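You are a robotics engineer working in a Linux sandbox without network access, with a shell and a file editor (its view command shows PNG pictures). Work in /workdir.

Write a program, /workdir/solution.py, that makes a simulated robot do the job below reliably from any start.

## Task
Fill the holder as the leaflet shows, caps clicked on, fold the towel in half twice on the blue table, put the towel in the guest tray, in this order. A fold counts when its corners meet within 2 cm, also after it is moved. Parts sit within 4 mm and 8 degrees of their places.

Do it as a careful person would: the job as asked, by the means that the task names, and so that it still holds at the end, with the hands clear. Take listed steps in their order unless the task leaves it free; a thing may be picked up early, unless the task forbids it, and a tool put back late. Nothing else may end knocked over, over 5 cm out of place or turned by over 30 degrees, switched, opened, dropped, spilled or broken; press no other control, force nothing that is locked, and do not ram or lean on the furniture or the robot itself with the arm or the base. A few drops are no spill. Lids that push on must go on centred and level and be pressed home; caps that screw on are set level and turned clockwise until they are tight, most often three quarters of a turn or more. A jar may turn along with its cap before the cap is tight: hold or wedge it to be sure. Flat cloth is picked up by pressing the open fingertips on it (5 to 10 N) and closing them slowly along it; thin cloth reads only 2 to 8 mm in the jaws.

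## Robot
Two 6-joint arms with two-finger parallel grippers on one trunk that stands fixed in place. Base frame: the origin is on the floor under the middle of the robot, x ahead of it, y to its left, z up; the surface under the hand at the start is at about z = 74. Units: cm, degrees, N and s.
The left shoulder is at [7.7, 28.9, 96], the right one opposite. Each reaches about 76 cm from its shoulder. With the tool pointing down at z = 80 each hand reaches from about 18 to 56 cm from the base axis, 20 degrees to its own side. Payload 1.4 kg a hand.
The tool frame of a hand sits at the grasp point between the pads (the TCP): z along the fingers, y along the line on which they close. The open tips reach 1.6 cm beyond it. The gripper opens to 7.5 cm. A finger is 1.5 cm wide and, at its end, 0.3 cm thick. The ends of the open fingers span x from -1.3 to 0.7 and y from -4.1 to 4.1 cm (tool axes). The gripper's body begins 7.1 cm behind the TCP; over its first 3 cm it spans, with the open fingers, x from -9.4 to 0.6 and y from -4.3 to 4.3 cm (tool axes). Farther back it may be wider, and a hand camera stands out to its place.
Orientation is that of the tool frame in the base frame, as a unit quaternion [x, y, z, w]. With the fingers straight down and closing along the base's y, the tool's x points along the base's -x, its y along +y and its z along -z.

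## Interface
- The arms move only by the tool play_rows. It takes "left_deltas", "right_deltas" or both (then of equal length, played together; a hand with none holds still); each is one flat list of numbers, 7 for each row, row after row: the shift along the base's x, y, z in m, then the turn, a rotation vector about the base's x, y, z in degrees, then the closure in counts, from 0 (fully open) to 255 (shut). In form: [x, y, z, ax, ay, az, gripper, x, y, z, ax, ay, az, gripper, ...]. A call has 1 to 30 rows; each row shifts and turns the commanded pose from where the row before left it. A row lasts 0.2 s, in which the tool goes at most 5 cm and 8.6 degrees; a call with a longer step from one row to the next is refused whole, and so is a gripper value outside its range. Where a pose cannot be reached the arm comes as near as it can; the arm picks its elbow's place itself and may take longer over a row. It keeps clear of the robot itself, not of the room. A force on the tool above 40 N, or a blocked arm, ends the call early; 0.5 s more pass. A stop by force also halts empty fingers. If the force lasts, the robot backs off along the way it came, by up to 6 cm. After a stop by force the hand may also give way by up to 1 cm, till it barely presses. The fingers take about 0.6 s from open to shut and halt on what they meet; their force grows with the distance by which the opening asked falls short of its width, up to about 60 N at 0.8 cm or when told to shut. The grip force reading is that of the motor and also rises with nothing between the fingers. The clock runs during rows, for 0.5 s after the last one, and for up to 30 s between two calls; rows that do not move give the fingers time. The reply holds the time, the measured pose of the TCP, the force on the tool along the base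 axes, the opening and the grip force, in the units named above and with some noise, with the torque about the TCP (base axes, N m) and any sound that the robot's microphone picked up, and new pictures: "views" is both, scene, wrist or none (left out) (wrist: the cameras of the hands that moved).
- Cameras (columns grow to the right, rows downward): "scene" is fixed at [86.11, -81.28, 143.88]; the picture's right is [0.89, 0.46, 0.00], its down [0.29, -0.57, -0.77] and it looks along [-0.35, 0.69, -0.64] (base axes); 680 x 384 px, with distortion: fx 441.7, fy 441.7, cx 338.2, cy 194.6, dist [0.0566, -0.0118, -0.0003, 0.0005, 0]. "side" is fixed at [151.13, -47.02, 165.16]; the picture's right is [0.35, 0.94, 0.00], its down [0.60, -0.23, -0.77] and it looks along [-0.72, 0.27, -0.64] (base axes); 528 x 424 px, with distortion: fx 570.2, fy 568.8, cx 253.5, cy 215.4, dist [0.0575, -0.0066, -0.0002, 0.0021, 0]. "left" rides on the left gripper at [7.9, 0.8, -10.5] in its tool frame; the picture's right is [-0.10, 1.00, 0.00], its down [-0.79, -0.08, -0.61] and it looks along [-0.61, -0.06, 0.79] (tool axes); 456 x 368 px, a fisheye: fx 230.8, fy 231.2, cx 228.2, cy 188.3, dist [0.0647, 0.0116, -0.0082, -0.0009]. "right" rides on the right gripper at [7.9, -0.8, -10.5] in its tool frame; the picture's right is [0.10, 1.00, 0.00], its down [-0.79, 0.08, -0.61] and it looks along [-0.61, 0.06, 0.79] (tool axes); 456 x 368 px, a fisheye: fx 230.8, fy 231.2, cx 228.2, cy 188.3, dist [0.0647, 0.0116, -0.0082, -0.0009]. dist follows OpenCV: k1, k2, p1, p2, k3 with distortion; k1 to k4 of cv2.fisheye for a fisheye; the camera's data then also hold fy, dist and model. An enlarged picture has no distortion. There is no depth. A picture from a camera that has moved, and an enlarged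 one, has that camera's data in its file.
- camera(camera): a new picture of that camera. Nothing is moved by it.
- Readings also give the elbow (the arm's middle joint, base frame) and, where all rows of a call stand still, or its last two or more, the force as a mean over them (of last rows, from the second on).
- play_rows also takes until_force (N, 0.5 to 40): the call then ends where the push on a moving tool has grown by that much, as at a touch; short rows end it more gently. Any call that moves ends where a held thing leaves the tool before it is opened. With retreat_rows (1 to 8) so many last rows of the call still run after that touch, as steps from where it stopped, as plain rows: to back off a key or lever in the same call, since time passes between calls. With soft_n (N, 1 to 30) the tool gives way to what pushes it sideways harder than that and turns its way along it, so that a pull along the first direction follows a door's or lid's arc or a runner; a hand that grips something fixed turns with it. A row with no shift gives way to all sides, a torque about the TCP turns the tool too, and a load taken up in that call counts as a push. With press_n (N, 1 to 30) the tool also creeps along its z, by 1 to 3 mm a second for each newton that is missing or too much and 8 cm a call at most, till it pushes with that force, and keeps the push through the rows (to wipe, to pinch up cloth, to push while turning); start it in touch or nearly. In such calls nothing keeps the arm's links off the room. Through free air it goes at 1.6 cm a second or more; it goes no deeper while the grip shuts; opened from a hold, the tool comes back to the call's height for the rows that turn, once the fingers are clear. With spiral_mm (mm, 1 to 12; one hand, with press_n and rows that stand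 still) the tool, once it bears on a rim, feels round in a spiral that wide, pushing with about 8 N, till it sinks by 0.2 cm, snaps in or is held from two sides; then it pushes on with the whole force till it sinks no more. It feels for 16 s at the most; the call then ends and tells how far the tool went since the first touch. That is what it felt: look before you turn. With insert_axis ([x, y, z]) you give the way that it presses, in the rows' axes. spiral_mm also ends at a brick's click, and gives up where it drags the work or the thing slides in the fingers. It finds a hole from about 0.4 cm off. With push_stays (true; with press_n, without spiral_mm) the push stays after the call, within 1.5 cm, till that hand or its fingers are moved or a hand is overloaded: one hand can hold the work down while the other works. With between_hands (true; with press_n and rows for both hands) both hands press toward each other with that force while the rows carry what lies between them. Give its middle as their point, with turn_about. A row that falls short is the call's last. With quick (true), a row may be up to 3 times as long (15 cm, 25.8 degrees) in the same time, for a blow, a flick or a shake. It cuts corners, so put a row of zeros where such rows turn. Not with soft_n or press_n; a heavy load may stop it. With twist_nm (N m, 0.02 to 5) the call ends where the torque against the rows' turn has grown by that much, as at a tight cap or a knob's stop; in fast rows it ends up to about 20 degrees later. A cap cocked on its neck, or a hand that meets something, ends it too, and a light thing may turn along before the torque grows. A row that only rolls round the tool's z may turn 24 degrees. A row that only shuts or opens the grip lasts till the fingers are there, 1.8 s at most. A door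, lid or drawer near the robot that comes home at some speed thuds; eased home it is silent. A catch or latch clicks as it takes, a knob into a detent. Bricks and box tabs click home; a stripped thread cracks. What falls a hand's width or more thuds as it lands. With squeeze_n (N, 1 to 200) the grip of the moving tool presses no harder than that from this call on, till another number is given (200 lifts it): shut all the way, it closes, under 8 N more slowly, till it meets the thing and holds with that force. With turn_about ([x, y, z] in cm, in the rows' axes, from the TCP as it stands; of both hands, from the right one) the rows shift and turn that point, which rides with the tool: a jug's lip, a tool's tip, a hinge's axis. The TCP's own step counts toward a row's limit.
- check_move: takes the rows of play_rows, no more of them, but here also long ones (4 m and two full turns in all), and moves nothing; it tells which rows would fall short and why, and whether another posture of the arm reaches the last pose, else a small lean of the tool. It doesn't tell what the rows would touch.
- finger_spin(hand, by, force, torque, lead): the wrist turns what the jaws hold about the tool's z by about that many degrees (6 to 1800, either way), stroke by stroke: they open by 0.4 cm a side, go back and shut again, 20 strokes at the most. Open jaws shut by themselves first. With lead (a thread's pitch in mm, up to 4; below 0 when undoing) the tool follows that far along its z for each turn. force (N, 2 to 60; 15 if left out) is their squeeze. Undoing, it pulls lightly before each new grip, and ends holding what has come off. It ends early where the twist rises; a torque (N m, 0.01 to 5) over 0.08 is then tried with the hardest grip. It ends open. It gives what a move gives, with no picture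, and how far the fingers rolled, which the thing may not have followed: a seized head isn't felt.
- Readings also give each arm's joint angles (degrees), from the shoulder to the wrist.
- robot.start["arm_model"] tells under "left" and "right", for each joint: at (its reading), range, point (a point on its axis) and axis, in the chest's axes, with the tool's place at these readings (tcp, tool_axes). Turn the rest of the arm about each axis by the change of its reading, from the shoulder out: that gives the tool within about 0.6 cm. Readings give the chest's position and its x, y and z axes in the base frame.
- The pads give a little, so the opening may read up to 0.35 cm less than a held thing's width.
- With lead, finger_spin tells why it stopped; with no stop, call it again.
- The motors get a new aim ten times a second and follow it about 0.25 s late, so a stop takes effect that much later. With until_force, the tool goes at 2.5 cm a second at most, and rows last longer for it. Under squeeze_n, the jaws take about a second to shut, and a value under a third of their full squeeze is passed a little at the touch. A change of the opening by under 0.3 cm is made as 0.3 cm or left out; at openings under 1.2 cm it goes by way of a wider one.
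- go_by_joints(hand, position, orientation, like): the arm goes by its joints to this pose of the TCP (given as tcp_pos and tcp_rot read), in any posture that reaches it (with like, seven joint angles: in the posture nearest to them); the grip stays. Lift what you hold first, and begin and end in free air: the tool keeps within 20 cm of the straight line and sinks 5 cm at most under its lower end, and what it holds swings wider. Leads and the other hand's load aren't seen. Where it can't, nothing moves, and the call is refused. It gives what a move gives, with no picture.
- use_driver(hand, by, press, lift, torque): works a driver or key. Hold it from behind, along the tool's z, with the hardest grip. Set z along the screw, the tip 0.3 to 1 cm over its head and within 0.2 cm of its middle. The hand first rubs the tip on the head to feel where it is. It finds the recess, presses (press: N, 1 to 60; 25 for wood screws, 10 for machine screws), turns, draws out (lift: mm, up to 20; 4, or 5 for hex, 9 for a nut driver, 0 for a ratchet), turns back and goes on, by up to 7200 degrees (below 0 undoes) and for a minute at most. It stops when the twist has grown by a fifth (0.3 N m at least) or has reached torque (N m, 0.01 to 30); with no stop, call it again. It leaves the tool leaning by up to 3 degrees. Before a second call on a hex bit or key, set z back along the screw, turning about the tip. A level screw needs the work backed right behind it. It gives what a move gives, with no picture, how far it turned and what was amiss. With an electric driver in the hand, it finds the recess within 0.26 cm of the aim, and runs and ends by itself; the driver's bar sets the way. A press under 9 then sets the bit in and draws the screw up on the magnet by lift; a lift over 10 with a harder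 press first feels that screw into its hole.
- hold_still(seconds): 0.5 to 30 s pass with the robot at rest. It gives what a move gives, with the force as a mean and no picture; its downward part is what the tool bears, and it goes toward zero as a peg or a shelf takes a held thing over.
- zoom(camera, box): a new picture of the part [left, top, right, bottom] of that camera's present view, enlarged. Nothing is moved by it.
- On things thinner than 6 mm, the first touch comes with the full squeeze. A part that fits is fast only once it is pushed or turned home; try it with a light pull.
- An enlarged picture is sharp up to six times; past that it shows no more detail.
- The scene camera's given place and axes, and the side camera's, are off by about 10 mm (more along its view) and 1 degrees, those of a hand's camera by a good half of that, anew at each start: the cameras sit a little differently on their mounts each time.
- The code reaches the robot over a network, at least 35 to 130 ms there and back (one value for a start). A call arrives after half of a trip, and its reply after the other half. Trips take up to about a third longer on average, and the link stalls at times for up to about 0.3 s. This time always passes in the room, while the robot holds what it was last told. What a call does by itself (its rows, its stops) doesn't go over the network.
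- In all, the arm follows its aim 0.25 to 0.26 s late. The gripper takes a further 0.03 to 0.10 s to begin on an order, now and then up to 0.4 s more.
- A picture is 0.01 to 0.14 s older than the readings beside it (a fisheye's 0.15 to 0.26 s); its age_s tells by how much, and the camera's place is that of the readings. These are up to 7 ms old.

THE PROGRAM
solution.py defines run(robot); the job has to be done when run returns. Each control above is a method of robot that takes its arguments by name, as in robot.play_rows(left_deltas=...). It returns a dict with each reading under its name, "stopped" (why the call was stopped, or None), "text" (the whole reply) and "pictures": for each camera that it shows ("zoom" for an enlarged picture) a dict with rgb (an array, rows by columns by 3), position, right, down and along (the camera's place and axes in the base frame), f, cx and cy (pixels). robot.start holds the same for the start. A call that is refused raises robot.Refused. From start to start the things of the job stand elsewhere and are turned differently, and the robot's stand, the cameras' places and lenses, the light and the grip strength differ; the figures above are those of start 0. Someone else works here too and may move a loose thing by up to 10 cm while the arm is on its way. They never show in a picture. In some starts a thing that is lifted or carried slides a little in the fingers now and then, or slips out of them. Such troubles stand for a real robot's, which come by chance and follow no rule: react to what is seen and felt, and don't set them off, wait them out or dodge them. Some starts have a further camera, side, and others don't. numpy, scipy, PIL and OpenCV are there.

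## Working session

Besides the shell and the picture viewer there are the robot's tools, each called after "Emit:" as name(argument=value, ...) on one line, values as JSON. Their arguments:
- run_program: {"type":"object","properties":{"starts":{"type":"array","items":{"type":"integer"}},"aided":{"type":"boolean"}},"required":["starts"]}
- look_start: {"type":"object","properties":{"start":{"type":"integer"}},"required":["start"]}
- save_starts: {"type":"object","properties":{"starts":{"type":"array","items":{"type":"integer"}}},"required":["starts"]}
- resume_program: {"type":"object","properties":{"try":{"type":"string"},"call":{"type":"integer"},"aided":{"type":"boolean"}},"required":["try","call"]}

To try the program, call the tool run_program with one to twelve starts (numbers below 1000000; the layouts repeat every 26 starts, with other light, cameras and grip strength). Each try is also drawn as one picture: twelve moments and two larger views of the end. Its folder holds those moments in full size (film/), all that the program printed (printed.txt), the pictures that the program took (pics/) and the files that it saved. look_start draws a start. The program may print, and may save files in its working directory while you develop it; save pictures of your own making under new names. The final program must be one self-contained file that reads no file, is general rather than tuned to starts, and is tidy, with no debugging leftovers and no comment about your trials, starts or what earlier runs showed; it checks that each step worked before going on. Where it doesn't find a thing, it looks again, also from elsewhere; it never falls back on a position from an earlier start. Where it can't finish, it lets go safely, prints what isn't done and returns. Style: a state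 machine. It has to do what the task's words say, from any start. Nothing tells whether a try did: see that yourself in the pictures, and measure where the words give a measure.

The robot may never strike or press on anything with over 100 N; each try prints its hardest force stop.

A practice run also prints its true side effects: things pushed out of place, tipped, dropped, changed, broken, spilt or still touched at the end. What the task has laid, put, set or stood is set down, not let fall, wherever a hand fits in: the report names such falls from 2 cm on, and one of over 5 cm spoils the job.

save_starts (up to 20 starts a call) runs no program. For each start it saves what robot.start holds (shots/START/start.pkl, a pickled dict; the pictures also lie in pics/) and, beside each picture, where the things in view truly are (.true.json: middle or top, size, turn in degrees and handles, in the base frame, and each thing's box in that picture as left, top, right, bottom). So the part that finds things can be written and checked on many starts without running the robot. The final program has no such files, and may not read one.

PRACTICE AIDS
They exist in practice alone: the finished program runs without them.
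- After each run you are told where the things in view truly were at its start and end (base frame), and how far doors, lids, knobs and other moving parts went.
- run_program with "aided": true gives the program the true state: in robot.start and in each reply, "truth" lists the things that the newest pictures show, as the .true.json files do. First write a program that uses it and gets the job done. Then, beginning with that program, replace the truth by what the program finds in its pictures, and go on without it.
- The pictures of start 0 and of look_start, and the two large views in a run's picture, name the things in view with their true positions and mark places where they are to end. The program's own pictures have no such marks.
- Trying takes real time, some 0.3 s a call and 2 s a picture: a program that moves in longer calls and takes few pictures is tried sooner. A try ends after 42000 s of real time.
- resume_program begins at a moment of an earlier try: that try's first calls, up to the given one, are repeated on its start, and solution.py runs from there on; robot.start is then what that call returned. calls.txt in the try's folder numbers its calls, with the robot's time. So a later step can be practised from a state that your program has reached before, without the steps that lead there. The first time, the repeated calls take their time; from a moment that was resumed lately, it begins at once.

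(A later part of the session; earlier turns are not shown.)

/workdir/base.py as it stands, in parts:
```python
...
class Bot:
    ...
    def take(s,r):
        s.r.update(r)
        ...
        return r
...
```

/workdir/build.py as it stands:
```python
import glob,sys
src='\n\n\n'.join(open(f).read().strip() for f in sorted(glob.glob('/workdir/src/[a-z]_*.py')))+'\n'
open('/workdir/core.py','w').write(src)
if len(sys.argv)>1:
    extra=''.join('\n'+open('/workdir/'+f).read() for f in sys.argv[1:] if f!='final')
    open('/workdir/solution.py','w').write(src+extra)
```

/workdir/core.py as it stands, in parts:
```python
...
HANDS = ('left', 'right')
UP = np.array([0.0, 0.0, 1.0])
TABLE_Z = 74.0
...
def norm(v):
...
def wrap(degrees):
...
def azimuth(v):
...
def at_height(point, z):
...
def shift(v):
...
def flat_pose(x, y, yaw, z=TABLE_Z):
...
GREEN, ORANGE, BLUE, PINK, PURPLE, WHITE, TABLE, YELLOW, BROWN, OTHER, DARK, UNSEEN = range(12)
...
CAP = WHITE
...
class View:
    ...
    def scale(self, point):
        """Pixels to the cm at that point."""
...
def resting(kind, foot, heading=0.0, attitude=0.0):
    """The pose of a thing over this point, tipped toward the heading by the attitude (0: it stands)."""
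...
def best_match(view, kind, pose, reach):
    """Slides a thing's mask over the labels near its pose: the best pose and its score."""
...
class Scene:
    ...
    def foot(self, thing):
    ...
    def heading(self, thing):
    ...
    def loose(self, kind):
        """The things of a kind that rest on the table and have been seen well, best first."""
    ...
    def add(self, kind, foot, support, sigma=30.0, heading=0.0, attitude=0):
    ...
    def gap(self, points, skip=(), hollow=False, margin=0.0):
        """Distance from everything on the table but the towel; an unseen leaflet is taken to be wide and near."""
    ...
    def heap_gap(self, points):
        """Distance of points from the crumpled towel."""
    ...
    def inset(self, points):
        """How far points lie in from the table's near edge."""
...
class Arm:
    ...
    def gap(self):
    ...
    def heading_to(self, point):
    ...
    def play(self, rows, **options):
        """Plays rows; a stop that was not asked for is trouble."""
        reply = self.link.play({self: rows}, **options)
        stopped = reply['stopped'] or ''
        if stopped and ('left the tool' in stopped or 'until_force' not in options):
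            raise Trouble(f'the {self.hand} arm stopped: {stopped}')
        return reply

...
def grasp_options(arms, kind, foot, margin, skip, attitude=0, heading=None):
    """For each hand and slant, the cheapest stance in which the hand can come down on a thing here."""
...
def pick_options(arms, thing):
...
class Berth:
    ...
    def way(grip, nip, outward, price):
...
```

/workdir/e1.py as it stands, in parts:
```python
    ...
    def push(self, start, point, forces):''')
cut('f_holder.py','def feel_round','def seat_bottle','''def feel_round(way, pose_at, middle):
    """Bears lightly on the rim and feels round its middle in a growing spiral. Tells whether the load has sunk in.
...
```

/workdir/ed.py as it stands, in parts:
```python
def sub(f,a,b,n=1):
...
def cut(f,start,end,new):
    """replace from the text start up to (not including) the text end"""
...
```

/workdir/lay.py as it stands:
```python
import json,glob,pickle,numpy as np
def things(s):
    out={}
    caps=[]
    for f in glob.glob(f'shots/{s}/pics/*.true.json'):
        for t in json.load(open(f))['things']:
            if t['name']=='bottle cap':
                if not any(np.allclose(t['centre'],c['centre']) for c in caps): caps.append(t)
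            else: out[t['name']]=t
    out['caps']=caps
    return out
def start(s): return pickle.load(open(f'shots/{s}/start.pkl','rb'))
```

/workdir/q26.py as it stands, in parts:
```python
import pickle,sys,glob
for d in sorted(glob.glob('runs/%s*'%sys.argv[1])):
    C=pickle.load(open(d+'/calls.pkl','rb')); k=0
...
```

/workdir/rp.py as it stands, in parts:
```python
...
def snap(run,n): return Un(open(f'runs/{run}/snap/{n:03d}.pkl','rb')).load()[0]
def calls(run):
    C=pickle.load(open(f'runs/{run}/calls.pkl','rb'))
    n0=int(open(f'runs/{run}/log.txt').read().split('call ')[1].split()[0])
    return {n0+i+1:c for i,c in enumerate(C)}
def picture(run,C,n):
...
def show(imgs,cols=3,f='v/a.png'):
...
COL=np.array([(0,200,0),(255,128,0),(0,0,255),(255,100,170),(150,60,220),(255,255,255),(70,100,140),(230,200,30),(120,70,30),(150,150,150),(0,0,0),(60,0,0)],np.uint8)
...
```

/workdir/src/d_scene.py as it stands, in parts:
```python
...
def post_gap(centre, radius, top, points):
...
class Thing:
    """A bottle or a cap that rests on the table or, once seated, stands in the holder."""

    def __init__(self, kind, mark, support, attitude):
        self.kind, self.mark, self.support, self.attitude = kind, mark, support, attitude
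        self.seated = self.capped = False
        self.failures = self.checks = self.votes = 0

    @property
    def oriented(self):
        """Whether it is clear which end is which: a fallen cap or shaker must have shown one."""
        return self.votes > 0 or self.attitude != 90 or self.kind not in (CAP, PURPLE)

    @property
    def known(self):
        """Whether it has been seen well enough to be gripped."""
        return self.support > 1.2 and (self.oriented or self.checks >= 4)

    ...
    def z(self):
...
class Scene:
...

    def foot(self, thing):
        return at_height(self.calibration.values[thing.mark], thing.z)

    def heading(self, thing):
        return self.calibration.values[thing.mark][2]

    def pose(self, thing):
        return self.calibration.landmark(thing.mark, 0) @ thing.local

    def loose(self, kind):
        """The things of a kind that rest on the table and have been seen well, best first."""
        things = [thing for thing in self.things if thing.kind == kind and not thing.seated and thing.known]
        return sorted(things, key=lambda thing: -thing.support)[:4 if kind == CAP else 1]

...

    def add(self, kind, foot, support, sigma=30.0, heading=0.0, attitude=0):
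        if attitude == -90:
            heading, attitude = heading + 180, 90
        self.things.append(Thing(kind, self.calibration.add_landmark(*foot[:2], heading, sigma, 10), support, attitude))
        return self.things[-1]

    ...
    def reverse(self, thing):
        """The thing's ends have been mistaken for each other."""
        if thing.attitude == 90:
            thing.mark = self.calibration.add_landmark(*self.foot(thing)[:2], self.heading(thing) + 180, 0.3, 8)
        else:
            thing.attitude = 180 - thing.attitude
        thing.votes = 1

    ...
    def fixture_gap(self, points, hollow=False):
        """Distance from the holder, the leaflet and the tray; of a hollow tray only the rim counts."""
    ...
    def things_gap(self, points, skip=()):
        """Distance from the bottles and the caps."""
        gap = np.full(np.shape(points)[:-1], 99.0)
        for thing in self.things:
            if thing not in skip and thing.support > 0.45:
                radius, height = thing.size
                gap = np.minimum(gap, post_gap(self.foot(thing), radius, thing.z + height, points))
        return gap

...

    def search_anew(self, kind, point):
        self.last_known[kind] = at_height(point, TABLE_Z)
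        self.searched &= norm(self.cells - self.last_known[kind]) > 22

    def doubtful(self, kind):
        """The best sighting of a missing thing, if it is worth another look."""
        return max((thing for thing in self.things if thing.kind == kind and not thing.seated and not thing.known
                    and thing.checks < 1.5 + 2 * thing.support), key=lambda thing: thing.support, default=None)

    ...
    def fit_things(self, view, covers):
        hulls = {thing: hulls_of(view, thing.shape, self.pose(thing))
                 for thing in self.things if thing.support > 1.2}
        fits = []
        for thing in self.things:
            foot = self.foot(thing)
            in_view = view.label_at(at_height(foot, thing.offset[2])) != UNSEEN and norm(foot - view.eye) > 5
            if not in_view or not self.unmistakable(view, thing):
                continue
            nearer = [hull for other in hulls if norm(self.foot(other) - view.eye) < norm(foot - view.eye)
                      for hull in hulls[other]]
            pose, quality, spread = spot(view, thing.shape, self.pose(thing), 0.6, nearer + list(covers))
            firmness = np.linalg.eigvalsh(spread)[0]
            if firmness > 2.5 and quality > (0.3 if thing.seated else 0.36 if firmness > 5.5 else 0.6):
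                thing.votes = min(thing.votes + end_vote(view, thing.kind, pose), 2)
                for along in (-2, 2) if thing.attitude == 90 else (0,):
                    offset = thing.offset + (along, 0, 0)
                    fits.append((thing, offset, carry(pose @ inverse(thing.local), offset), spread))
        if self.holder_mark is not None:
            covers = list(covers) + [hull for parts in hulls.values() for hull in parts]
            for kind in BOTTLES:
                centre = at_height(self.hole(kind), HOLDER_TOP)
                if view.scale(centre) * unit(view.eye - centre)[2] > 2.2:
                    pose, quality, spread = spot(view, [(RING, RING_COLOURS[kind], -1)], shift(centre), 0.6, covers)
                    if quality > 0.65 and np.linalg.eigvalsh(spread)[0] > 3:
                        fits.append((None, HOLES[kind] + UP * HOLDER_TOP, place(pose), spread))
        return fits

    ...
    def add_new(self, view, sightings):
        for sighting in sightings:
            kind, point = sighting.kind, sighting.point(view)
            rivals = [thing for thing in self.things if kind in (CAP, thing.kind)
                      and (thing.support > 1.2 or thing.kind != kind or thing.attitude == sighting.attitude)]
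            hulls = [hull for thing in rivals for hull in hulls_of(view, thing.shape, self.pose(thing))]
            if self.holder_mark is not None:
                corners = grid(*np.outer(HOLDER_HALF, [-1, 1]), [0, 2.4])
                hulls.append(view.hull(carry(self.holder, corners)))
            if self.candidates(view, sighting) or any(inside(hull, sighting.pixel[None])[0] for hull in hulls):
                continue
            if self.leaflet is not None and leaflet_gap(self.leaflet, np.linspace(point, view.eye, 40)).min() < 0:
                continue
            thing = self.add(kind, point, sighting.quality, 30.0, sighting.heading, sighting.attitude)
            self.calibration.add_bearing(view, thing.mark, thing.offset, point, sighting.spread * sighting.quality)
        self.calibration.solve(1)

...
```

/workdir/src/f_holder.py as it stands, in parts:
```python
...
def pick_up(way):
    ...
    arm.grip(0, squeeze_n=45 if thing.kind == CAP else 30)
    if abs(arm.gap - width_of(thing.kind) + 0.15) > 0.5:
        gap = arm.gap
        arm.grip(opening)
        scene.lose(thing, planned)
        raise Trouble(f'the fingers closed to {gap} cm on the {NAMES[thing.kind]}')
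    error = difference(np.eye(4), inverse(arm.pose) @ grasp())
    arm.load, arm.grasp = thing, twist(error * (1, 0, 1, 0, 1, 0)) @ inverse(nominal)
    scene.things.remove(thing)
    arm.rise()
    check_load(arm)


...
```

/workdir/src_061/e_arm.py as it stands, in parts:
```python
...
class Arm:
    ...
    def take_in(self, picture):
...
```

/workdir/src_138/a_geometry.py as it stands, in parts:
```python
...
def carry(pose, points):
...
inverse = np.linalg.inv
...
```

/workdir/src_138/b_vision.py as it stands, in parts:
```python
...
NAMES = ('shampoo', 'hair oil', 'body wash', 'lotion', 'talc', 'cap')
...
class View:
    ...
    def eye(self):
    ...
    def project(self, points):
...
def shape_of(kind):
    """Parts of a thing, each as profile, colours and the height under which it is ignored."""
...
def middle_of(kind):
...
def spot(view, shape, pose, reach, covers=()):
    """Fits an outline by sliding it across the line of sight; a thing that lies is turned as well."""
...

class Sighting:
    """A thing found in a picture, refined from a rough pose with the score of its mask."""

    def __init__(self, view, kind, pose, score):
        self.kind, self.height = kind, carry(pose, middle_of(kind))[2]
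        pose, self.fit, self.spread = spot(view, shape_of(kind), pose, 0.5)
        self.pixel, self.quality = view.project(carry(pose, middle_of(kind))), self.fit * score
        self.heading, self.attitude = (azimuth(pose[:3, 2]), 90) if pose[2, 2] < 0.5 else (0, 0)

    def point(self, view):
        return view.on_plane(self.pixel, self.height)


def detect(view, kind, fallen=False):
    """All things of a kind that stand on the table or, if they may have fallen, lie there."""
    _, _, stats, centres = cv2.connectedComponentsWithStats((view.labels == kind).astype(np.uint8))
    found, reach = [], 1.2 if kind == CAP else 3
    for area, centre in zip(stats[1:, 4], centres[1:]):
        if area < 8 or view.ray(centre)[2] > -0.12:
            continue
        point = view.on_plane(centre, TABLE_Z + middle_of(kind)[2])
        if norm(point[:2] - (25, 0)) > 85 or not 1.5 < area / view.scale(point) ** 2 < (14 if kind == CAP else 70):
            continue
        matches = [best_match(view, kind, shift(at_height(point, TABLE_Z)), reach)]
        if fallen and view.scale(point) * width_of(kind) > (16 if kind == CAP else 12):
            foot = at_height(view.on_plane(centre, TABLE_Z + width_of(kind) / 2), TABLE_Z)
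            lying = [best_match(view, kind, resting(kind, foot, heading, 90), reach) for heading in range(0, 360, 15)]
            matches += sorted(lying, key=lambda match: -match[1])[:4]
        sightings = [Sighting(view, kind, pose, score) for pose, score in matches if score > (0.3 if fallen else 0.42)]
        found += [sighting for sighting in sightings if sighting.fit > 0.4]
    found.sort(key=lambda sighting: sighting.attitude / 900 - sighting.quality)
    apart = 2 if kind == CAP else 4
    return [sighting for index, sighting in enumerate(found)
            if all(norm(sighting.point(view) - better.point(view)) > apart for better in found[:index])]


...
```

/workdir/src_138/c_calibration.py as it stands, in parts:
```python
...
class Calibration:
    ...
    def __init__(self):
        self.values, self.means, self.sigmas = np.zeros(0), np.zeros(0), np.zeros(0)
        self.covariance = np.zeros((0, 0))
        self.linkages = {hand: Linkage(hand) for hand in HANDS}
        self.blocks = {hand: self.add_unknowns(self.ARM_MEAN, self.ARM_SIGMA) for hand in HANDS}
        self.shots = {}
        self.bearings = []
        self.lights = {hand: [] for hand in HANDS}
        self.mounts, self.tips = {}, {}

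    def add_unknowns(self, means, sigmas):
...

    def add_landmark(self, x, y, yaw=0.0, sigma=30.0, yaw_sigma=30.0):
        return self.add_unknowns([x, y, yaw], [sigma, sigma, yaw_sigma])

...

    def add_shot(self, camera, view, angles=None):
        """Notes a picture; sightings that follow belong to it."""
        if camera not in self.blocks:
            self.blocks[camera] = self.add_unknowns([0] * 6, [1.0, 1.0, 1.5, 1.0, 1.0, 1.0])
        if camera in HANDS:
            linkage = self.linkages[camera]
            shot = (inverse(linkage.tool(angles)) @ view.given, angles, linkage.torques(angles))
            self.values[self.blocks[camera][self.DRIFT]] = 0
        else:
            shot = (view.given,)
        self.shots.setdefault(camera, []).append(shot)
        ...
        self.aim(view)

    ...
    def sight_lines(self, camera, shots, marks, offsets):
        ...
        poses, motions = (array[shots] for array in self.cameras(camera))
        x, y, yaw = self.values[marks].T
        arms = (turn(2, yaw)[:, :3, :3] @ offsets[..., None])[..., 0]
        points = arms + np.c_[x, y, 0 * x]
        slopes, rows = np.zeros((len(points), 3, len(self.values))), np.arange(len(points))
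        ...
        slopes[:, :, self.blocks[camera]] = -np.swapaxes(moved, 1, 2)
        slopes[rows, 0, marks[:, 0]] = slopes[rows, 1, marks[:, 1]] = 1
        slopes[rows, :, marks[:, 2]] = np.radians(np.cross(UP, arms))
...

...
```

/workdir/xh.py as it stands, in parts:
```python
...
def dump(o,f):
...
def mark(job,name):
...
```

View /workdir/v/a.png

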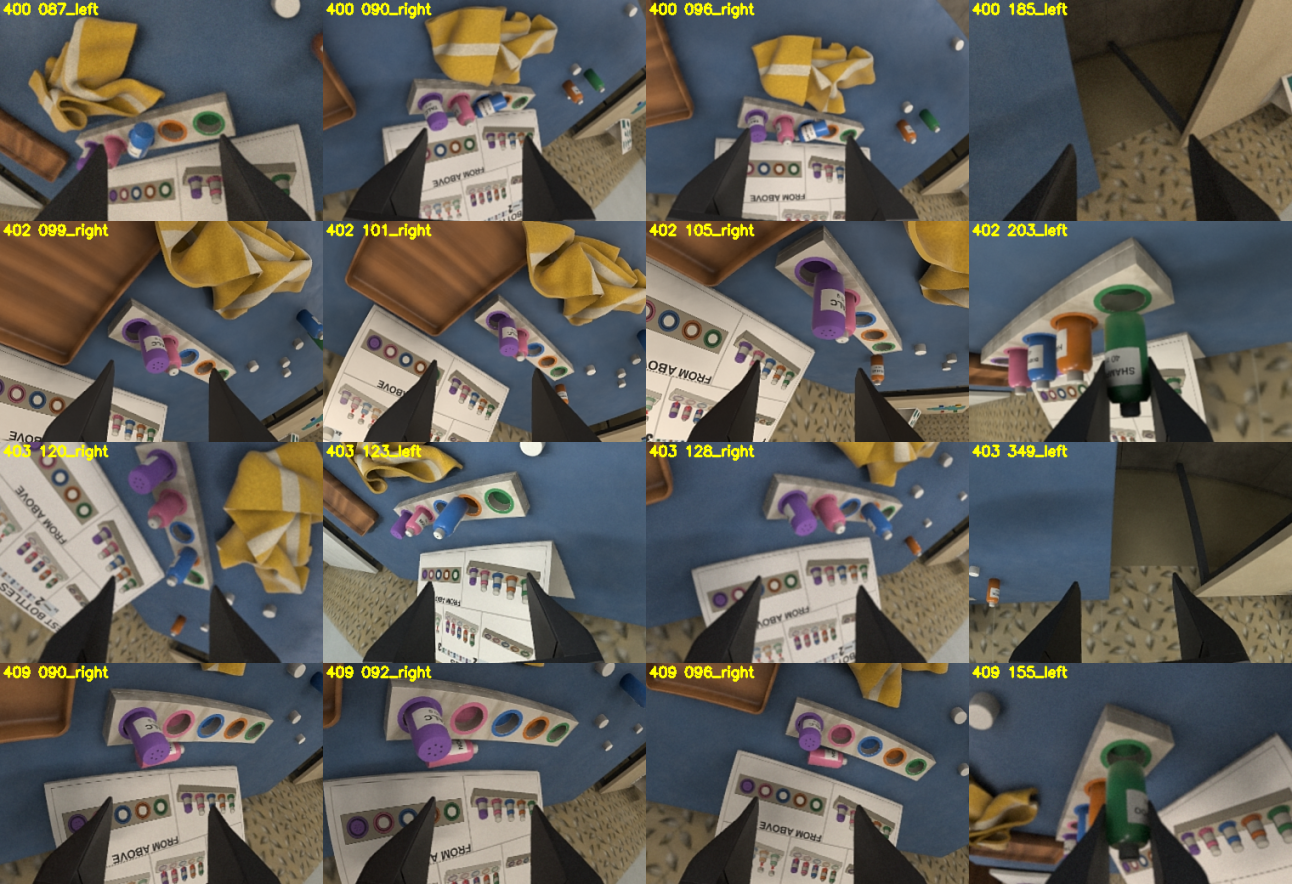

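```bash
cd /workdir && python build.py && cat > q45.py <<'EOF'
from rp import *
run='141_start409'
for f in sorted(glob.glob(f'runs/{run}/snap/*.pkl')):
    n=int(f[-7:-4])
    if 86<n<104: j=snap(run,n); print(n,[(j.scene.foot(t)[:2].round(1).tolist(),int(t.attitude),round(j.scene.heading(t)),round(t.support,1)) for t in j.scene.things if t.kind==PINK]); last=j
j=last; t=j.scene.loose(PINK)[0]; print('leaflet',carry(inverse(j.scene.leaflet),j.scene.foot(t)),'holder',carry(inverse(j.scene.holder),j.scene.foot(t)))
for m in (2.4,1.6,1.0):
    print(m,{(k[0].hand[0],k[1]):(round(v[0],1),v[1].round().tolist()) for k,v in grasp_options(j.arms,t.kind,j.scene.foot(t),m,[t],t.attitude,j.scene.heading(t)).items()})
EOF
python q45.py; grep -n "values\[.*mark\]\|add_landmark\|\.landmark(\|thing\.z\|self\.z\|last_known" src/*.py | grep -v "^src/c_" | cut -c1-175; sed -n '/^def flat_pose/,/^$/p;/^def at_height/,/^$/p' src/a_geometry.py
```

```text
90 []
92 []
94 []
96 [([59.0, -12.8], 90, 100, 0.3)]
98 [([59.0, -12.8], 90, 100, 1.1)]
100 [([59.0, -12.8], 90, 100, 1.9)]
leaflet [ 5.27 -4.96  0.  ] holder [5.71 5.88 0.  ]
2.4 {}
1.6 {}
1.0 {}
src/d_scene.py:84:        return resting(self.kind, UP * self.z, 0, self.attitude)
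src/d_scene.py:120:        self.sought, self.last_known = BOTTLES + (CAP,), {}
src/d_scene.py:124:        return self.calibration.landmark(self.holder_mark)
src/d_scene.py:130:        return at_height(self.calibration.values[thing.mark], thing.z)
src/d_scene.py:133:        return self.calibration.values[thing.mark][2]
src/d_scene.py:136:        return self.calibration.landmark(thing.mark, 0) @ thing.local
src/d_scene.py:149:        self.things.append(Thing(kind, self.calibration.add_landmark(*foot[:2], heading, sigma, 10), support, attitude))
src/d_scene.py:153:        thing.mark = self.calibration.add_landmark(*foot[:2], self.heading(thing), sigma, 10)
src/d_scene.py:158:            thing.mark = self.calibration.add_landmark(*self.foot(thing)[:2], self.heading(thing) + 180, 0.3, 8)
src/d_scene.py:166:        plan = self.calibration.values[self.holder_mark] if plan is None else plan
src/d_scene.py:167:        self.holder_mark = self.calibration.add_landmark(*plan, sigma, 4 * sigma)
src/d_scene.py:194:                gap = np.minimum(gap, post_gap(self.foot(thing), radius, thing.z + height, points))
src/d_scene.py:218:        holder, yaw = self.holder, self.calibration.values[self.holder_mark][2]
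src/d_scene.py:255:        sightings = [sighting for kind in self.sought for sighting in detect(view, kind, kind in self.last_known)
src/d_scene.py:278:        self.last_known[kind] = at_height(point, TABLE_Z)
src/d_scene.py:279:        self.searched &= norm(self.cells - self.last_known[kind]) > 22
src/d_scene.py:295:        best = cells[free][np.argmin(norm(cells[free] - self.last_known.get(kind, usual)) - 0.5 * crowd)]
src/d_scene.py:339:            x, y, yaw = self.calibration.values[self.holder_mark]
src/d_scene.py:384:                point = view.eye + view.ray(pixel) * norm(carry(calibration.landmark(mark, 0), offset) - view.eye)
src/d_scene.py:399:            point = carry(self.calibration.landmark(thing.mark if thing else self.holder_mark, 0), offset)
src/d_scene.py:462:            x, y, yaw = self.calibration.values[self.holder_mark]
src/d_scene.py:468:            self.holder_mark = self.calibration.add_landmark(*plan)
src/j_job.py:41:        if scene.table is None or scene.tray is None or len(scene.last_known) > 2:
def at_height(point, z):
    return np.array([point[0], point[1], z], float)

def flat_pose(x, y, yaw, z=TABLE_Z):
    return shift([x, y, z]) @ turn(2, yaw)
```

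```bash
cd /workdir && cat > q46.py <<'EOF'
from rp import *
import time,collections
rng=np.random.default_rng(int(sys.argv[1])); R=collections.Counter(); t0=time.time()
runs=sorted(glob.glob('runs/114_*'))+sorted(glob.glob('runs/141_*'))+sorted(glob.glob('runs/093_*'))
while time.time()-t0<150:
    run=runs[rng.integers(len(runs))][5:]
    if not os.path.exists(f'runs/{run}/log.txt'): continue
    P=[int(l.split()[3]) for l in open(f'runs/{run}/log.txt') if l.startswith('== pick')]
    try: j=snap(run,P[rng.integers(len(P))])
    except Exception: continue
    sc,t=j.scene,j.way.thing
    if t.attitude or t not in sc.things: continue
    p=sc.foot(t)+(rng.random()<.5)*rng.random()*(at_height(j.way.target,74)-sc.foot(t))+np.r_[rng.normal(0,4,2),0]
    if sc.gap(p+UP,[t])<(1.5 if t.kind==CAP else 2.8) or sc.inset(p)<0: R['blocked']+=1; continue
    if sc.heap_gap(p+UP)<.5: R['heap',t.kind==CAP]+=1; continue
    sc.things.remove(t); t=sc.add(t.kind,p,3,0.1,rng.uniform(0,360),90); t.votes=1
    ok=bool(pick_options(j.arms,t)); R[t.kind==CAP,ok]+=1
    if not ok:
        a=min(j.arms,key=lambda a:norm((p-a.linkage.base)[:2]))
        print('cap' if t.kind==CAP else 'bot','r%.0f'%norm((p-a.linkage.base)[:2]),'a%.0f'%abs(wrap(2*(sc.heading(t)-a.heading_to(p)))/2),'g%.1f'%sc.gap(p+UP,[t]),'x%.0f'%p[0],end='; ')
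print(R)
EOF
python q46.py 1 > /tmp/a.txt & python q46.py 2 > /tmp/b.txt; wait; cut -c1-2500 /tmp/a.txt; grep -o "Counter.*" /tmp/a.txt /tmp/b.txt
```

```text
Traceback (most recent call last):
  File "/workdir/q46.py", line 15, in <module>
    if sc.heap_gap(p+UP)<.5: R['heap',t.kind==CAP]+=1; continue
       ~~~~~~~~~~~^^^^^^
  File "/workdir/core.py", line 1000, in heap_gap
    return cKDTree(self.heap).query(points, distance_upper_bound=8)[0].clip(0, 8) - 0.8
           ^^^^^^^^^^^^^^^^^^^^^^^^^^^^^^^^^^^^^^^^^^^^^^^^^^^^^^^^^^^^^^^^
AttributeError: 'float' object has no attribute 'clip'
Traceback (most recent call last):
  File "/workdir/q46.py", line 15, in <module>
    if sc.heap_gap(p+UP)<.5: R['heap',t.kind==CAP]+=1; continue
       ~~~~~~~~~~~^^^^^^
  File "/workdir/core.py", line 1000, in heap_gap
    return cKDTree(self.heap).query(points, distance_upper_bound=8)[0].clip(0, 8) - 0.8
           ^^^^^^^^^^^^^^^^^^^^^^^^^^^^^^^^^^^^^^^^^^^^^^^^^^^^^^^^^^^^^^^^
AttributeError: 'float' object has no attribute 'clip'
```

```bash
cd /workdir && sed -i 's/sc.heap_gap(p+UP)<.5/sc.heap_gap((p+UP)[None])[0]<.5/' q46.py; python q46.py 1 > /tmp/a.txt & python q46.py 2 > /tmp/b.txt; wait; cut -c1-2000 /tmp/a.txt; grep -o "Counter.*" /tmp/a.txt /tmp/b.txt
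```

```text
cap r15 a73 g20.8 x19; bot r20 a67 g13.4 x20; bot r63 a63 g17.8 x60; cap r64 a53 g4.0 x64; bot r54 a85 g11.5 x45; cap r73 a27 g5.1 x73; cap r42 a2 g3.0 x45; bot r52 a23 g4.1 x53; cap r67 a46 g3.9 x66; bot r10 a80 g17.2 x16; cap r56 a68 g14.3 x57; cap r59 a83 g2.6 x63; bot r58 a3 g5.6 x63; bot r31 a2 g3.1 x27; cap r53 a28 g2.5 x59; cap r58 a56 g2.3 x63; cap r56 a29 g3.4 x61; bot r60 a1 g3.9 x64; cap r49 a17 g3.0 x50; cap r60 a86 g6.6 x63; cap r63 a61 g3.5 x66; bot r30 a83 g3.5 x36; bot r44 a69 g3.0 x50; cap r47 a3 g3.9 x53; cap r67 a59 g2.6 x67; bot r48 a24 g3.8 x54; bot r44 a3 g2.9 x40; bot r66 a54 g17.0 x72; cap r67 a50 g6.5 x67; bot r48 a48 g4.1 x52; cap r70 a34 g5.5 x70; bot r28 a4 g3.8 x30; bot r38 a73 g2.9 x44; bot r15 a40 g15.2 x17; cap r35 a37 g2.4 x35; bot r65 a45 g9.5 x67; bot r56 a10 g3.2 x54; cap r11 a19 g32.8 x14; bot r58 a81 g3.3 x59; cap r27 a49 g12.9 x17; bot r45 a22 g2.9 x48; bot r36 a36 g3.4 x34; cap r38 a77 g2.2 x42; bot r49 a76 g4.1 x47; bot r37 a75 g5.9 x42; cap r16 a23 g27.9 x19; bot r56 a36 g3.0 x58; bot r68 a89 g4.4 x70; cap r25 a28 g12.9 x18; bot r45 a32 g3.0 x49; cap r47 a72 g1.8 x52; bot r35 a21 g4.1 x40; bot r53 a86 g3.1 x52; cap r72 a25 g7.5 x72; cap r70 a26 g2.4 x70; cap r16 a6 g29.6 x19; cap r30 a67 g3.2 x33; bot r65 a67 g8.8 x70; bot r59 a55 g8.7 x64; cap r28 a32 g15.0 x19; cap r48 a49 g1.7 x51; bot r56 a37 g4.2 x59; cap r66 a87 g8.5 x67; bot r18 a89 g19.7 x14; cap r58 a52 g2.6 x57; cap r17 a46 g26.8 x11; bot r60 a32 g3.8 x65; bot r64 a78 g11.3 x69; bot r44 a44 g3.0 x43; cap r35 a64 g1.7 x38; bot r17 a34 g3.3 x22; cap r73 a21 g7.7 x73; cap r14 a16 g34.9 x3; bot r29 a76 g4.0 x31; cap r51 a72 g1.5 x56; bot r65 a42 g3.6 x65; bot r58 a65 g5.1 x62; cap r30 a51 g9.6 x16; bot r44 a83 g3.4 x47; bot r35 a9 g3.5 x40; bot r61 a62 g6.0 x67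; bot r59 a89 g7.9 x61; cap r57 a81 g2.4 x63; bot r70 a40 g7.8 x73; bot r22 a60 g14.5 x16; bot r63 a59 g2.9 x64; bot r44 a15 g3.8 x49; cap r50 a14 g1.9 x56; bot r62 a56 g3.2 x64; bot r64 a80 g3.9 x65; bot r44 a33
/tmp/a.txt:Counter({(False, True): 3527, (True, True): 2846, 'blocked': 2576, (False, False): 557, (True, False): 454, ('heap', False): 188, ('heap', True): 75})
/tmp/b.txt:Counter({(False, True): 3558, (True, True): 2837, 'blocked': 2598, (False, False): 493, (True, False): 458, ('heap', False): 174, ('heap', True): 74})
```

```bash
cd /workdir && python - <<'EOF'
s=open('q46.py').read()
s=s[:s.index('    if not ok:')]+'''    if not ok:
        h=sc.heading(t); loose=[x for x in sc.things if not x.seated]; same=[x for x in loose if (x.kind==CAP)==(t.kind==CAP)]
        G=lambda m,skip,k=0:bool(grasp_options(j.arms,t.kind,p,m,skip,90,h+k))
        sk=(15,30) if t.kind!=CAP else (15,30,50,70,90)
        why=('later' if G(2.4,same) else 'narrow' if G(1.2,same) else 'skew' if any(G(2.4+min(k,30)/20*(t.kind!=CAP),same,k*s) for k in sk for s in(1,-1)) else 'caps' if G(2.4,loose) else 'stuck')
        R['cap' if t.kind==CAP else 'bot',why]+=1
        a=min(j.arms,key=lambda a:norm((p-a.linkage.base)[:2]))
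        if why=='stuck': print('c' if t.kind==CAP else 'b','r%.0f'%norm((p-a.linkage.base)[:2]),'a%.0f'%abs(wrap(2*(sc.heading(t)-a.heading_to(p)))/2),'g%.1f'%sc.gap(p+UP,loose),'x%.0f'%p[0],end='; ')
print(R)
'''
open('q46.py','w').write(s.replace('<150','<70'))
EOF
python q46.py 1 > /tmp/a.txt & python q46.py 2 > /tmp/b.txt; wait; cut -c1-800 /tmp/a.txt; grep -o "Counter.*" /tmp/a.txt /tmp/b.txt
```

```text
b r20 a67 g24.8 x20; c r73 a27 g5.1 x73; b r10 a80 g30.8 x16; c r59 a83 g2.6 x63; c r53 a28 g2.5 x59; c r58 a56 g2.3 x63; c r70 a34 g5.5 x70; b r15 a40 g28.2 x17; b r56 a10 g3.2 x54; c r11 a19 g32.8 x14; b r58 a81 g3.3 x59; c r27 a49 g20.8 x17; b r56 a36 g3.0 x58; b r68 a89 g12.5 x70; c r47 a72 g1.8 x52; c r72 a25 g7.5 x72; c r70 a26 g5.9 x70; b r65 a67 g8.8 x70; c r48 a49 g1.7 x51; b r18 a89 g37.3 x14; b r60 a32 g4.2 x65; b r64 a78 g21.3 x69; c r73 a21 g7.7 x73; c r14 a16 g34.9 x3; c r30 a51 g24.6 x16; b r70 a40 g15.0 x73; b r22 a60 g36.1 x16; b r63 a59 g2.9 x64; b r62 a56 g3.2 x64; b r64 a80 g3.9 x65; b r11 a85 g28.7 x17; c r65 a4 g2.1 x67; c r75 a76 g6.0 x75; c r75 a53 g8.6 x77; c r62 a63 g1.6 x66; c r11 a12 g36.1 x16; b r63 a74 g8.0 x69; c r12 a10 g31.2 x7; b r60 a56 g3.0 x66; b r32 a0
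/tmp/a.txt:Counter({(False, True): 1309, (True, True): 1052, 'blocked': 906, (False, False): 195, (True, False): 172, ('cap', 'skew'): 82, ('heap', False): 67, ('bot', 'later'): 60, ('bot', 'stuck'): 59, ('cap', 'stuck'): 55, ('bot', 'skew'): 49, ('cap', 'narrow'): 26, ('bot', 'narrow'): 26, ('heap', True): 20, ('cap', 'later'): 9, ('bot', 'caps'): 1})
/tmp/b.txt:Counter({(False, True): 1330, (True, True): 1025, 'blocked': 992, (True, False): 181, (False, False): 176, ('cap', 'skew'): 92, ('bot', 'later'): 66, ('heap', False): 61, ('cap', 'stuck'): 60, ('bot', 'skew'): 48, ('bot', 'stuck'): 34, ('heap', True): 30, ('bot', 'narrow'): 26, ('cap', 'narrow'): 19, ('cap', 'later'): 10, ('bot', 'caps'): 2})
```

```bash
cd /workdir && cp -r src src_141 && grep -h "held thing left" runs/{056,057,060,064,079,080,114}_*/log.txt | grep "pick_up\|bring" | grep -o "gap [0-9.]*" | tr '\n' ' '; cat > /tmp/e.py <<'EOF'
import sys; sys.path.insert(0,'/workdir')
from ed import *
f='c_calibration.py'
sub(f,'''        self.shots = {}
''','''        self.no_lift = self.add_unknowns([0], [1e-4])
        self.shots = {}
''')
cut(f,'    def add_landmark','    def add_shot','''    def add_landmark(self, x, y, yaw=0.0, sigma=30.0, yaw_sigma=30.0, lift=None):
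        """A landmark's unknowns: its place on the table, its turn and, where it may rest on something, its lift."""
        return np.r_[self.add_unknowns([x, y, yaw], [sigma, sigma, yaw_sigma]), self.no_lift if lift is None else lift]

    def plan(self, mark):
        return self.values[mark[:3]]

    def landmark(self, mark, z=TABLE_Z):
        return flat_pose(*self.plan(mark), z + self.values[mark[3]])

''')
sub(f,'x, y, yaw = self.values[marks].T','x, y, yaw, lift = self.values[marks].T')
sub(f,'np.c_[x, y, 0 * x]','np.c_[x, y, lift]')
sub(f,'slopes[rows, 1, marks[:, 1]] = 1','slopes[rows, 1, marks[:, 1]] = slopes[rows, 2, marks[:, 3]] = 1')
f='b_vision.py'
cut(f,'class Sighting','    def point(self','''class Sighting:
    """A thing found in a picture, refined from a rough pose with the score of its mask, and lifted toward the eye."""

    def __init__(self, view, kind, pose, score, lift):
        sight = view.eye - carry(pose, middle_of(kind))
        pose = shift(sight * lift / sight[2]) @ pose
        self.kind, self.lift, self.height = kind, lift, carry(pose, middle_of(kind))[2]
        pose, self.fit, self.spread = spot(view, shape_of(kind), pose, 0.5)
        self.pixel, self.quality = view.project(carry(pose, middle_of(kind))), self.fit * score
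        self.heading, self.attitude = (azimuth(pose[:3, 2]), 90) if pose[2, 2] < 0.5 else (0, 0)

''')
sub(f,'''def detect(view, kind, fallen=False):
    """All things of a kind that stand on the table or, if they may have fallen, lie there."""''','''def detect(view, kind, fallen, may_perch):
    """All things of a kind that stand on the table or, if they may have fallen, lie there or rest on something."""''')
sub(f,'''        sightings = [Sighting(view, kind, pose, score) for pose, score in matches if score > (0.3 if fallen else 0.42)]
''','''        lifts = (0, 1.2, 2.4) if may_perch(kind, point) else (0,)
        sightings = [Sighting(view, kind, pose, score, lift)
                     for pose, score in matches for lift in lifts if score > (0.3 if fallen else 0.42)]
''')
f='d_scene.py'
sub(f,'self.calibration.values[self.holder_mark]','self.calibration.plan(self.holder_mark)',9)
cut(f,'    @property\n    def known','    @property\n    def z(','')
sub(f,'self.seated = self.capped = False','self.seated = self.capped = self.perched = False')
cut(f,'    def foot(self, thing)','    def pose(self, thing)','''    def foot(self, thing):
        x, y, _, lift = self.calibration.values[thing.mark]
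        return np.array([x, y, thing.z + lift])

    def heading(self, thing):
        return self.calibration.plan(thing.mark)[2]

''')
sub(f,'    def loose(self, kind):','''    def known(self, thing):
        """Whether a thing has been seen well enough to be gripped."""
        height_known = self.calibration.covariance[thing.mark[3], thing.mark[3]] < 0.3 ** 2
        return thing.support > 1.2 and height_known and (thing.oriented or thing.checks >= 4)

    def loose(self, kind):''')
sub(f,'not thing.seated and thing.known]','not thing.seated and self.known(thing)]')
sub(f,'not thing.seated and not thing.known','not thing.seated and not self.known(thing)')
cut(f,'    def add(self, kind','        else:\n            thing.attitude = 180','''    def add(self, kind, foot, support, sigma=30.0, heading=0.0, attitude=0, lift=None):
        if attitude == -90:
            heading, attitude = heading + 180, 90
        thing = Thing(kind, self.calibration.add_landmark(*foot[:2], heading, sigma, 10, lift), support, attitude)
        thing.perched = lift is not None
        self.things.append(thing)
        return thing

    def renew(self, thing, foot, sigma, turned=0.0):
        thing.mark = self.calibration.add_landmark(*foot[:2], self.heading(thing) + turned, sigma, 10, thing.mark[3])

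    def reverse(self, thing):
        """The thing's ends have been mistaken for each other."""
        if thing.attitude == 90:
            self.renew(thing, self.foot(thing), 0.3, 180)
''')
sub(f,'''                radius, height = thing.size
                gap = np.minimum(gap, post_gap(self.foot(thing), radius, thing.z + height, points))''','''                foot, (radius, height) = self.foot(thing), thing.size
                gap = np.minimum(gap, post_gap(foot, radius, foot[2] + height, points))''')
sub(f,"return cKDTree(self.heap).query(points, distance_upper_bound=8)[0].clip(0, 8) - 0.8\n",'''return np.minimum(cKDTree(self.heap).query(points, distance_upper_bound=8)[0], 8) - 0.8

    def may_perch(self, kind, point):
        """Whether a bottle that has fallen here may rest on the holder, the tray or the towel."""
        low = at_height(point, TABLE_Z + 1)
        return kind != CAP and kind in self.last_known and min(self.fixture_gap(low), self.heap_gap(low)) < 2.5
''')
sub(f,'''        sightings = [sighting for kind in self.sought for sighting in detect(view, kind, kind in self.last_known)
''','''        sightings = [sighting for kind in self.sought
                     for sighting in detect(view, kind, kind in self.last_known, self.may_perch)
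''')
sub(f,'''            if self.holder_mark is not None:
                corners''','''            perched = self.may_perch(kind, point)
            if self.holder_mark is not None and not perched:
                corners''')
sub(f,'''            thing = self.add(kind, point, sighting.quality, 30.0, sighting.heading, sighting.attitude)
''','''            lift = self.calibration.add_unknowns([sighting.lift], [1.5]) if perched else None
            thing = self.add(kind, point, sighting.quality, 30.0, sighting.heading, sighting.attitude, lift)
''')
sub(f,'''    def search_anew(self''','''    def take(self, thing):
        """A thing is in a hand. There is only one of each bottle, so all that was taken for it is gone too."""
        self.things.remove(thing)
        if thing.kind != CAP:
            self.things = [other for other in self.things if other.kind != thing.kind]
            self.last_known.pop(thing.kind, None)

    def search_anew(self''')
sub('f_holder.py','    scene.things.remove(thing)\n','    scene.take(thing)\n')
EOF
python /tmp/e.py; python build.py; python lint.py; grep -n "detect(" src/*.py | cut -c1-120
cat >> rp.py <<'EOF'
def upgrade(job):
    sc=job.scene; c=sc.calibration
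    if not hasattr(c,'no_lift'):
        c.no_lift=c.add_unknowns([0],[1e-4]); up=lambda m:m if m is None or len(m)==4 else np.r_[m,c.no_lift]
        c.bearings=[(a,b,up(m),o,w) for a,b,m,o,w in c.bearings]; sc.holder_mark=up(sc.holder_mark)
        for t in sc.things+([job.way.thing] if job.way else []): t.mark=up(t.mark); t.perched=False
    return job
_snap0=snap
def snap(run,n): return upgrade(_snap0(run,n))
EOF
cat > q47.py <<'EOF'
"""replay the looks after a drop: q47 RUN from count kind"""
from rp import *
import time
run,n0,cnt,kind=sys.argv[1],*map(int,sys.argv[2:5]); j=snap(run,n0); C=calls(run); sc=j.scene; t0=time.time()
for n in sorted(C):
    if n<=n0: continue
    j.link.readings.update(C[n][2])
    if C[n][0]=='camera':
        cam,p=picture(run,C,n); j.arms[cam=='right'].take_in(p); cnt-=1
        tr=[(t['centre'],t.get('tilt')) for t in C[n][2].get('truth',[]) if NAMES[kind] in t['name'] and (kind!=CAP or t['centre'][2]<78)]
        print(n,cam[0],[(carry(sc.pose(t),middle_of(kind)).round(1).tolist(),int(t.attitude),round(sc.heading(t)),round(t.support,1),'PK'[:t.perched]+'K'*bool(sc.known(t))) for t in sc.things if t.kind==kind],tr if cnt==0 or kind==CAP else '')
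        if cnt==0: break
print('%.0fs'%(time.time()-t0))
EOF
for a in "400 85 6 2" "402 97 4 4" "403 118 5 2" "409 88 6 3"; do set -- $a; python q47.py 141_start$1 $(ls runs/141_start$1/snap | sed 's/.pkl//' | awk -v a=$2 '$1+0<=a{x=$1+0} END{print x}') $3 $4; done
```

```text
gap 0.0 gap 0.0 gap 0.0 gap 0.11 gap 0.03 gap 0.0 gap 0.06 gap 0.0 gap 0.0 gap 0.0 gap 0.0 gap 0.0 gap 0.0 gap 1.56 gap 0.0 gap 1.06 gap 1.6 gap 0.0 gap 0.0 gap 0.0 gap 0.0 gap 0.0 unused []
long [] 46
src/b_vision.py:347:def detect(view, kind, fallen, may_perch):
src/d_scene.py:264:                     for sighting in detect(view, kind, kind in self.last_known, self.may_perch)
87 l [([57.7, -2.3, 76.8], 90, -56, 0.2, 'P')] 
90 r [] 
93 l [([56.2, -5.2, 75.6], 90, -60, 0.2, 'P')] 
96 r [] 
98 r [] 
100 r [] [([57.3, -1.8, 77.9], 93)]
2s
99 r [([56.9, -21.6, 79.7], 0, 0, 0.3, 'P')] 
101 r [([56.7, -21.8, 79.9], 0, 0, 1.1, 'P'), ([58.2, -23.3, 75.6], 90, -69, 0.2, 'P')] 
103 r [([56.9, -21.6, 79.6], 0, 0, 1.9, 'P'), ([57.9, -23.7, 76.2], 90, -76, 1.0, 'P')] 
105 r [([56.8, -21.7, 79.7], 0, 0, 2.7, 'PK')] [([56.9, -21.6, 79.7], 0)]
2s
120 r [([58.2, 4.1, 78.5], 0, 0, 0.4, 'P')] 
123 l [([56.9, 2.2, 79.8], 0, 0, 1.2, 'P')] 
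125 l [([56.9, 2.1, 79.8], 0, 0, 2.0, 'PK')] 
128 r [([56.9, 2.1, 79.7], 0, 0, 2.8, 'PK')] 
130 r [([56.9, 2.1, 79.7], 0, 0, 3.6, 'PK')] [([56.9, 2.2, 80.0], 0)]
3s
90 r [] 
92 r [] 
94 r [] 
96 r [([57.9, -12.9, 76.8], 90, 101, 0.3, 'P')] 
98 r [([58.2, -12.8, 76.5], 90, 101, 1.1, 'P')] 
100 r [([58.3, -12.8, 76.4], 90, 101, 1.9, 'P')] [([58.4, -12.4, 75.5], 91)]
4s
```

```bash
cd /workdir && cat > q48.py <<'EOF'
from rp import *
run='141_start400'; j=snap(run,85); C=calls(run); sc=j.scene; A=[];B=[]; kind=2
for n in sorted(C):
    if n<=85 or n>98: continue
    j.link.readings.update(C[n][2])
    if C[n][0]=='camera':
        cam,p=picture(run,C,n); v=j.arms[cam=='right'].take_in(p); c=np.array([57.3,-1.8,77.9]); u=v.project(c).astype(int); w=np.s_[max(0,u[1]-45):u[1]+45,u[0]-45:u[0]+45]
        M=sorted([(best_match(v,kind,resting(kind,at_height(c,76.3),h,90),2),h) for h in range(0,360,15)],key=lambda m:-m[0][1])[:2]
        print(n,'scale %.1f'%v.scale(c),[(h,round(m[1],2),round(spot(v,shape_of(kind),m[0],.5)[1],2)) for m,h in M],[(s.attitude,round(s.heading),s.lift,round(s.fit,2),round(s.quality,2)) for s in detect(v,kind,True,sc.may_perch)])
        A.append(cv2.resize(p['rgb'][w],None,fx=2.8,fy=2.8)); B.append(cv2.resize(COL[v.labels[w]],None,fx=2.8,fy=2.8,interpolation=0))
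show(A+B,5)
EOF
python q48.py
```

```text
87 scale 7.5 [(225, 0.46, 0.19), (240, 0.45, 0.16)] [(0, 0, 2.4, 0.42, 0.19), (90, -46, 1.2, 0.6, 0.27)]
90 scale 5.9 [(225, 0.25, 0.19), (45, 0.21, 0.18)] []
93 scale 7.1 [(315, 0.47, 0.45), (300, 0.4, 0.19)] [(90, -59, 0, 0.45, 0.17)]
96 scale 5.6 [(315, 0.29, 0.44), (150, 0.27, 0.4)] []
98 scale 6.8 [(150, 0.3, 0.32), (240, 0.27, 0.23)] []
```

View /workdir/v/a.png

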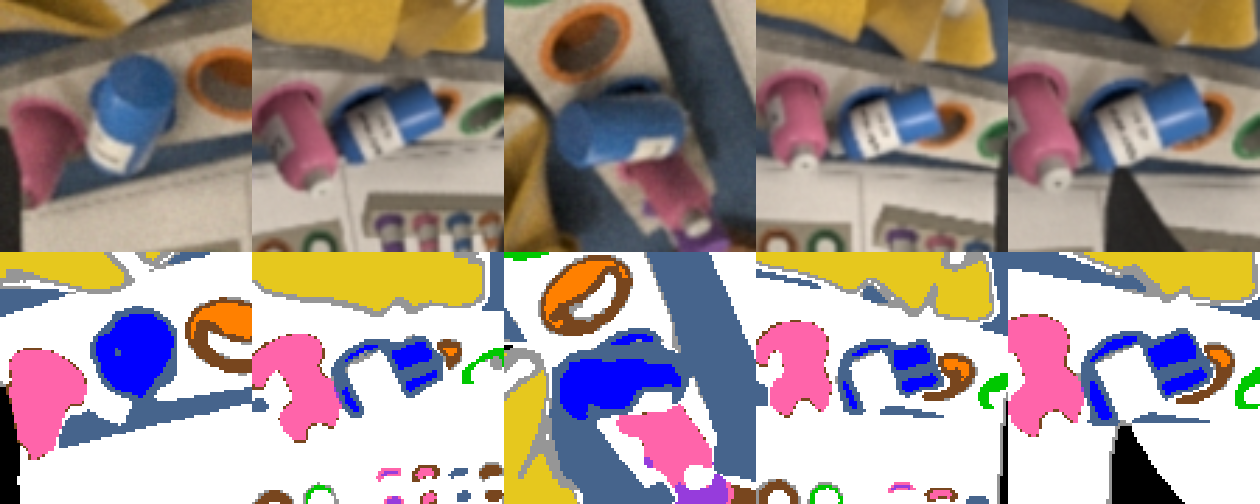

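```bash
cd /workdir && cat > q49.py <<'EOF'
from rp import *
import time,collections
out=[]; t0=time.time()
runs=[r[5:] for p in sys.argv[1:] for r in sorted(glob.glob('runs/%s*'%p))]
for run in runs:
    if 'left the tool' not in open(f'runs/{run}/printed.txt').read() or not os.path.exists(f'runs/{run}/calls.pkl'): continue
    C=calls(run); S=sorted(int(os.path.basename(f)[:-4]) for f in glob.glob(f'runs/{run}/snap/[0-9]*.pkl'))
    for a,b in zip(S,S[1:]):
        try: j=snap(run,a)
        except Exception as e: break
        sc=j.scene
        if not sc.sought or time.time()-t0>400: break
        if not sc.last_known or j.searches>12: continue
        for n in range(a+1,b+1):
            j.link.readings.update(C[n][2])
            if C[n][0]!='camera': continue
            cam,p=picture(run,C,n)
            if cam not in HANDS: continue
            try: v=j.arms[cam=='right'].take_in(p)
            except Exception as e: print(run,repr(e)); break
            for k in list(sc.last_known):
                for s in detect(v,k,True,lambda *a:False):
                    for t in C[n][2].get('truth',[]):
                        if NAMES[k] in t['name'] and norm(np.array(t['centre'])-s.point(v))<1.5 and t['centre'][2]<77.8:
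                            out.append((k==CAP,45<t['tilt']<135,s.attitude==90,v.scale(s.point(v)),s.quality,run,n))
pickle.dump(out,open('/tmp/att%s.pkl'%sys.argv[1],'wb'))
EOF
python q49.py 141 114 | head -5 & python q49.py 079 080 064 093 | head -5; wait; python - <<'EOF'
import pickle,glob,numpy as np
O=[x for f in glob.glob('/tmp/att*.pkl') for x in pickle.load(open(f,'rb'))]
for cap in (True,False):
  for ly in (False,True):
    for lo,hi in ((0,6.4),(6.4,8),(8,11),(11,15),(15,99)):
        X=[o for o in O if o[0]==cap and o[1]==ly and lo<o[3]<=hi]
        print('cap' if cap else 'bot','lying' if ly else 'stand',lo,len(X),'good q',np.percentile([o[4] for o in X if o[2]==ly] or [0],[10,50]).round(2),'wrong',sorted(round(float(o[4]),2) for o in X if o[2]!=ly)[-12:])
EOF
```

```text
cap stand 0 70 good q [0.38 0.73] wrong []
cap stand 6.4 51 good q [0.34 0.78] wrong []
cap stand 8 76 good q [0.5  0.86] wrong [0.67]
cap stand 11 52 good q [0.69 0.87] wrong [0.45]
cap stand 15 41 good q [0.48 0.82] wrong [0.65]
cap lying 0 2 good q [0. 0.] wrong [0.25, 0.54]
cap lying 6.4 0 good q [0. 0.] wrong []
cap lying 8 2 good q [0.92 0.94] wrong []
cap lying 11 5 good q [0.82 0.87] wrong [0.49]
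cap lying 15 3 good q [0.57 0.85] wrong []
bot stand 0 0 good q [0. 0.] wrong []
bot stand 6.4 10 good q [0.44 0.63] wrong []
bot stand 8 13 good q [0.48 0.72] wrong []
bot stand 11 21 good q [0.46 0.65] wrong []
bot stand 15 18 good q [0.34 0.57] wrong []
bot lying 0 18 good q [0.33 0.43] wrong []
bot lying 6.4 11 good q [0.24 0.54] wrong []
bot lying 8 49 good q [0.39 0.59] wrong []
bot lying 11 20 good q [0.43 0.58] wrong []
bot lying 15 11 good q [0.27 0.48] wrong []
```

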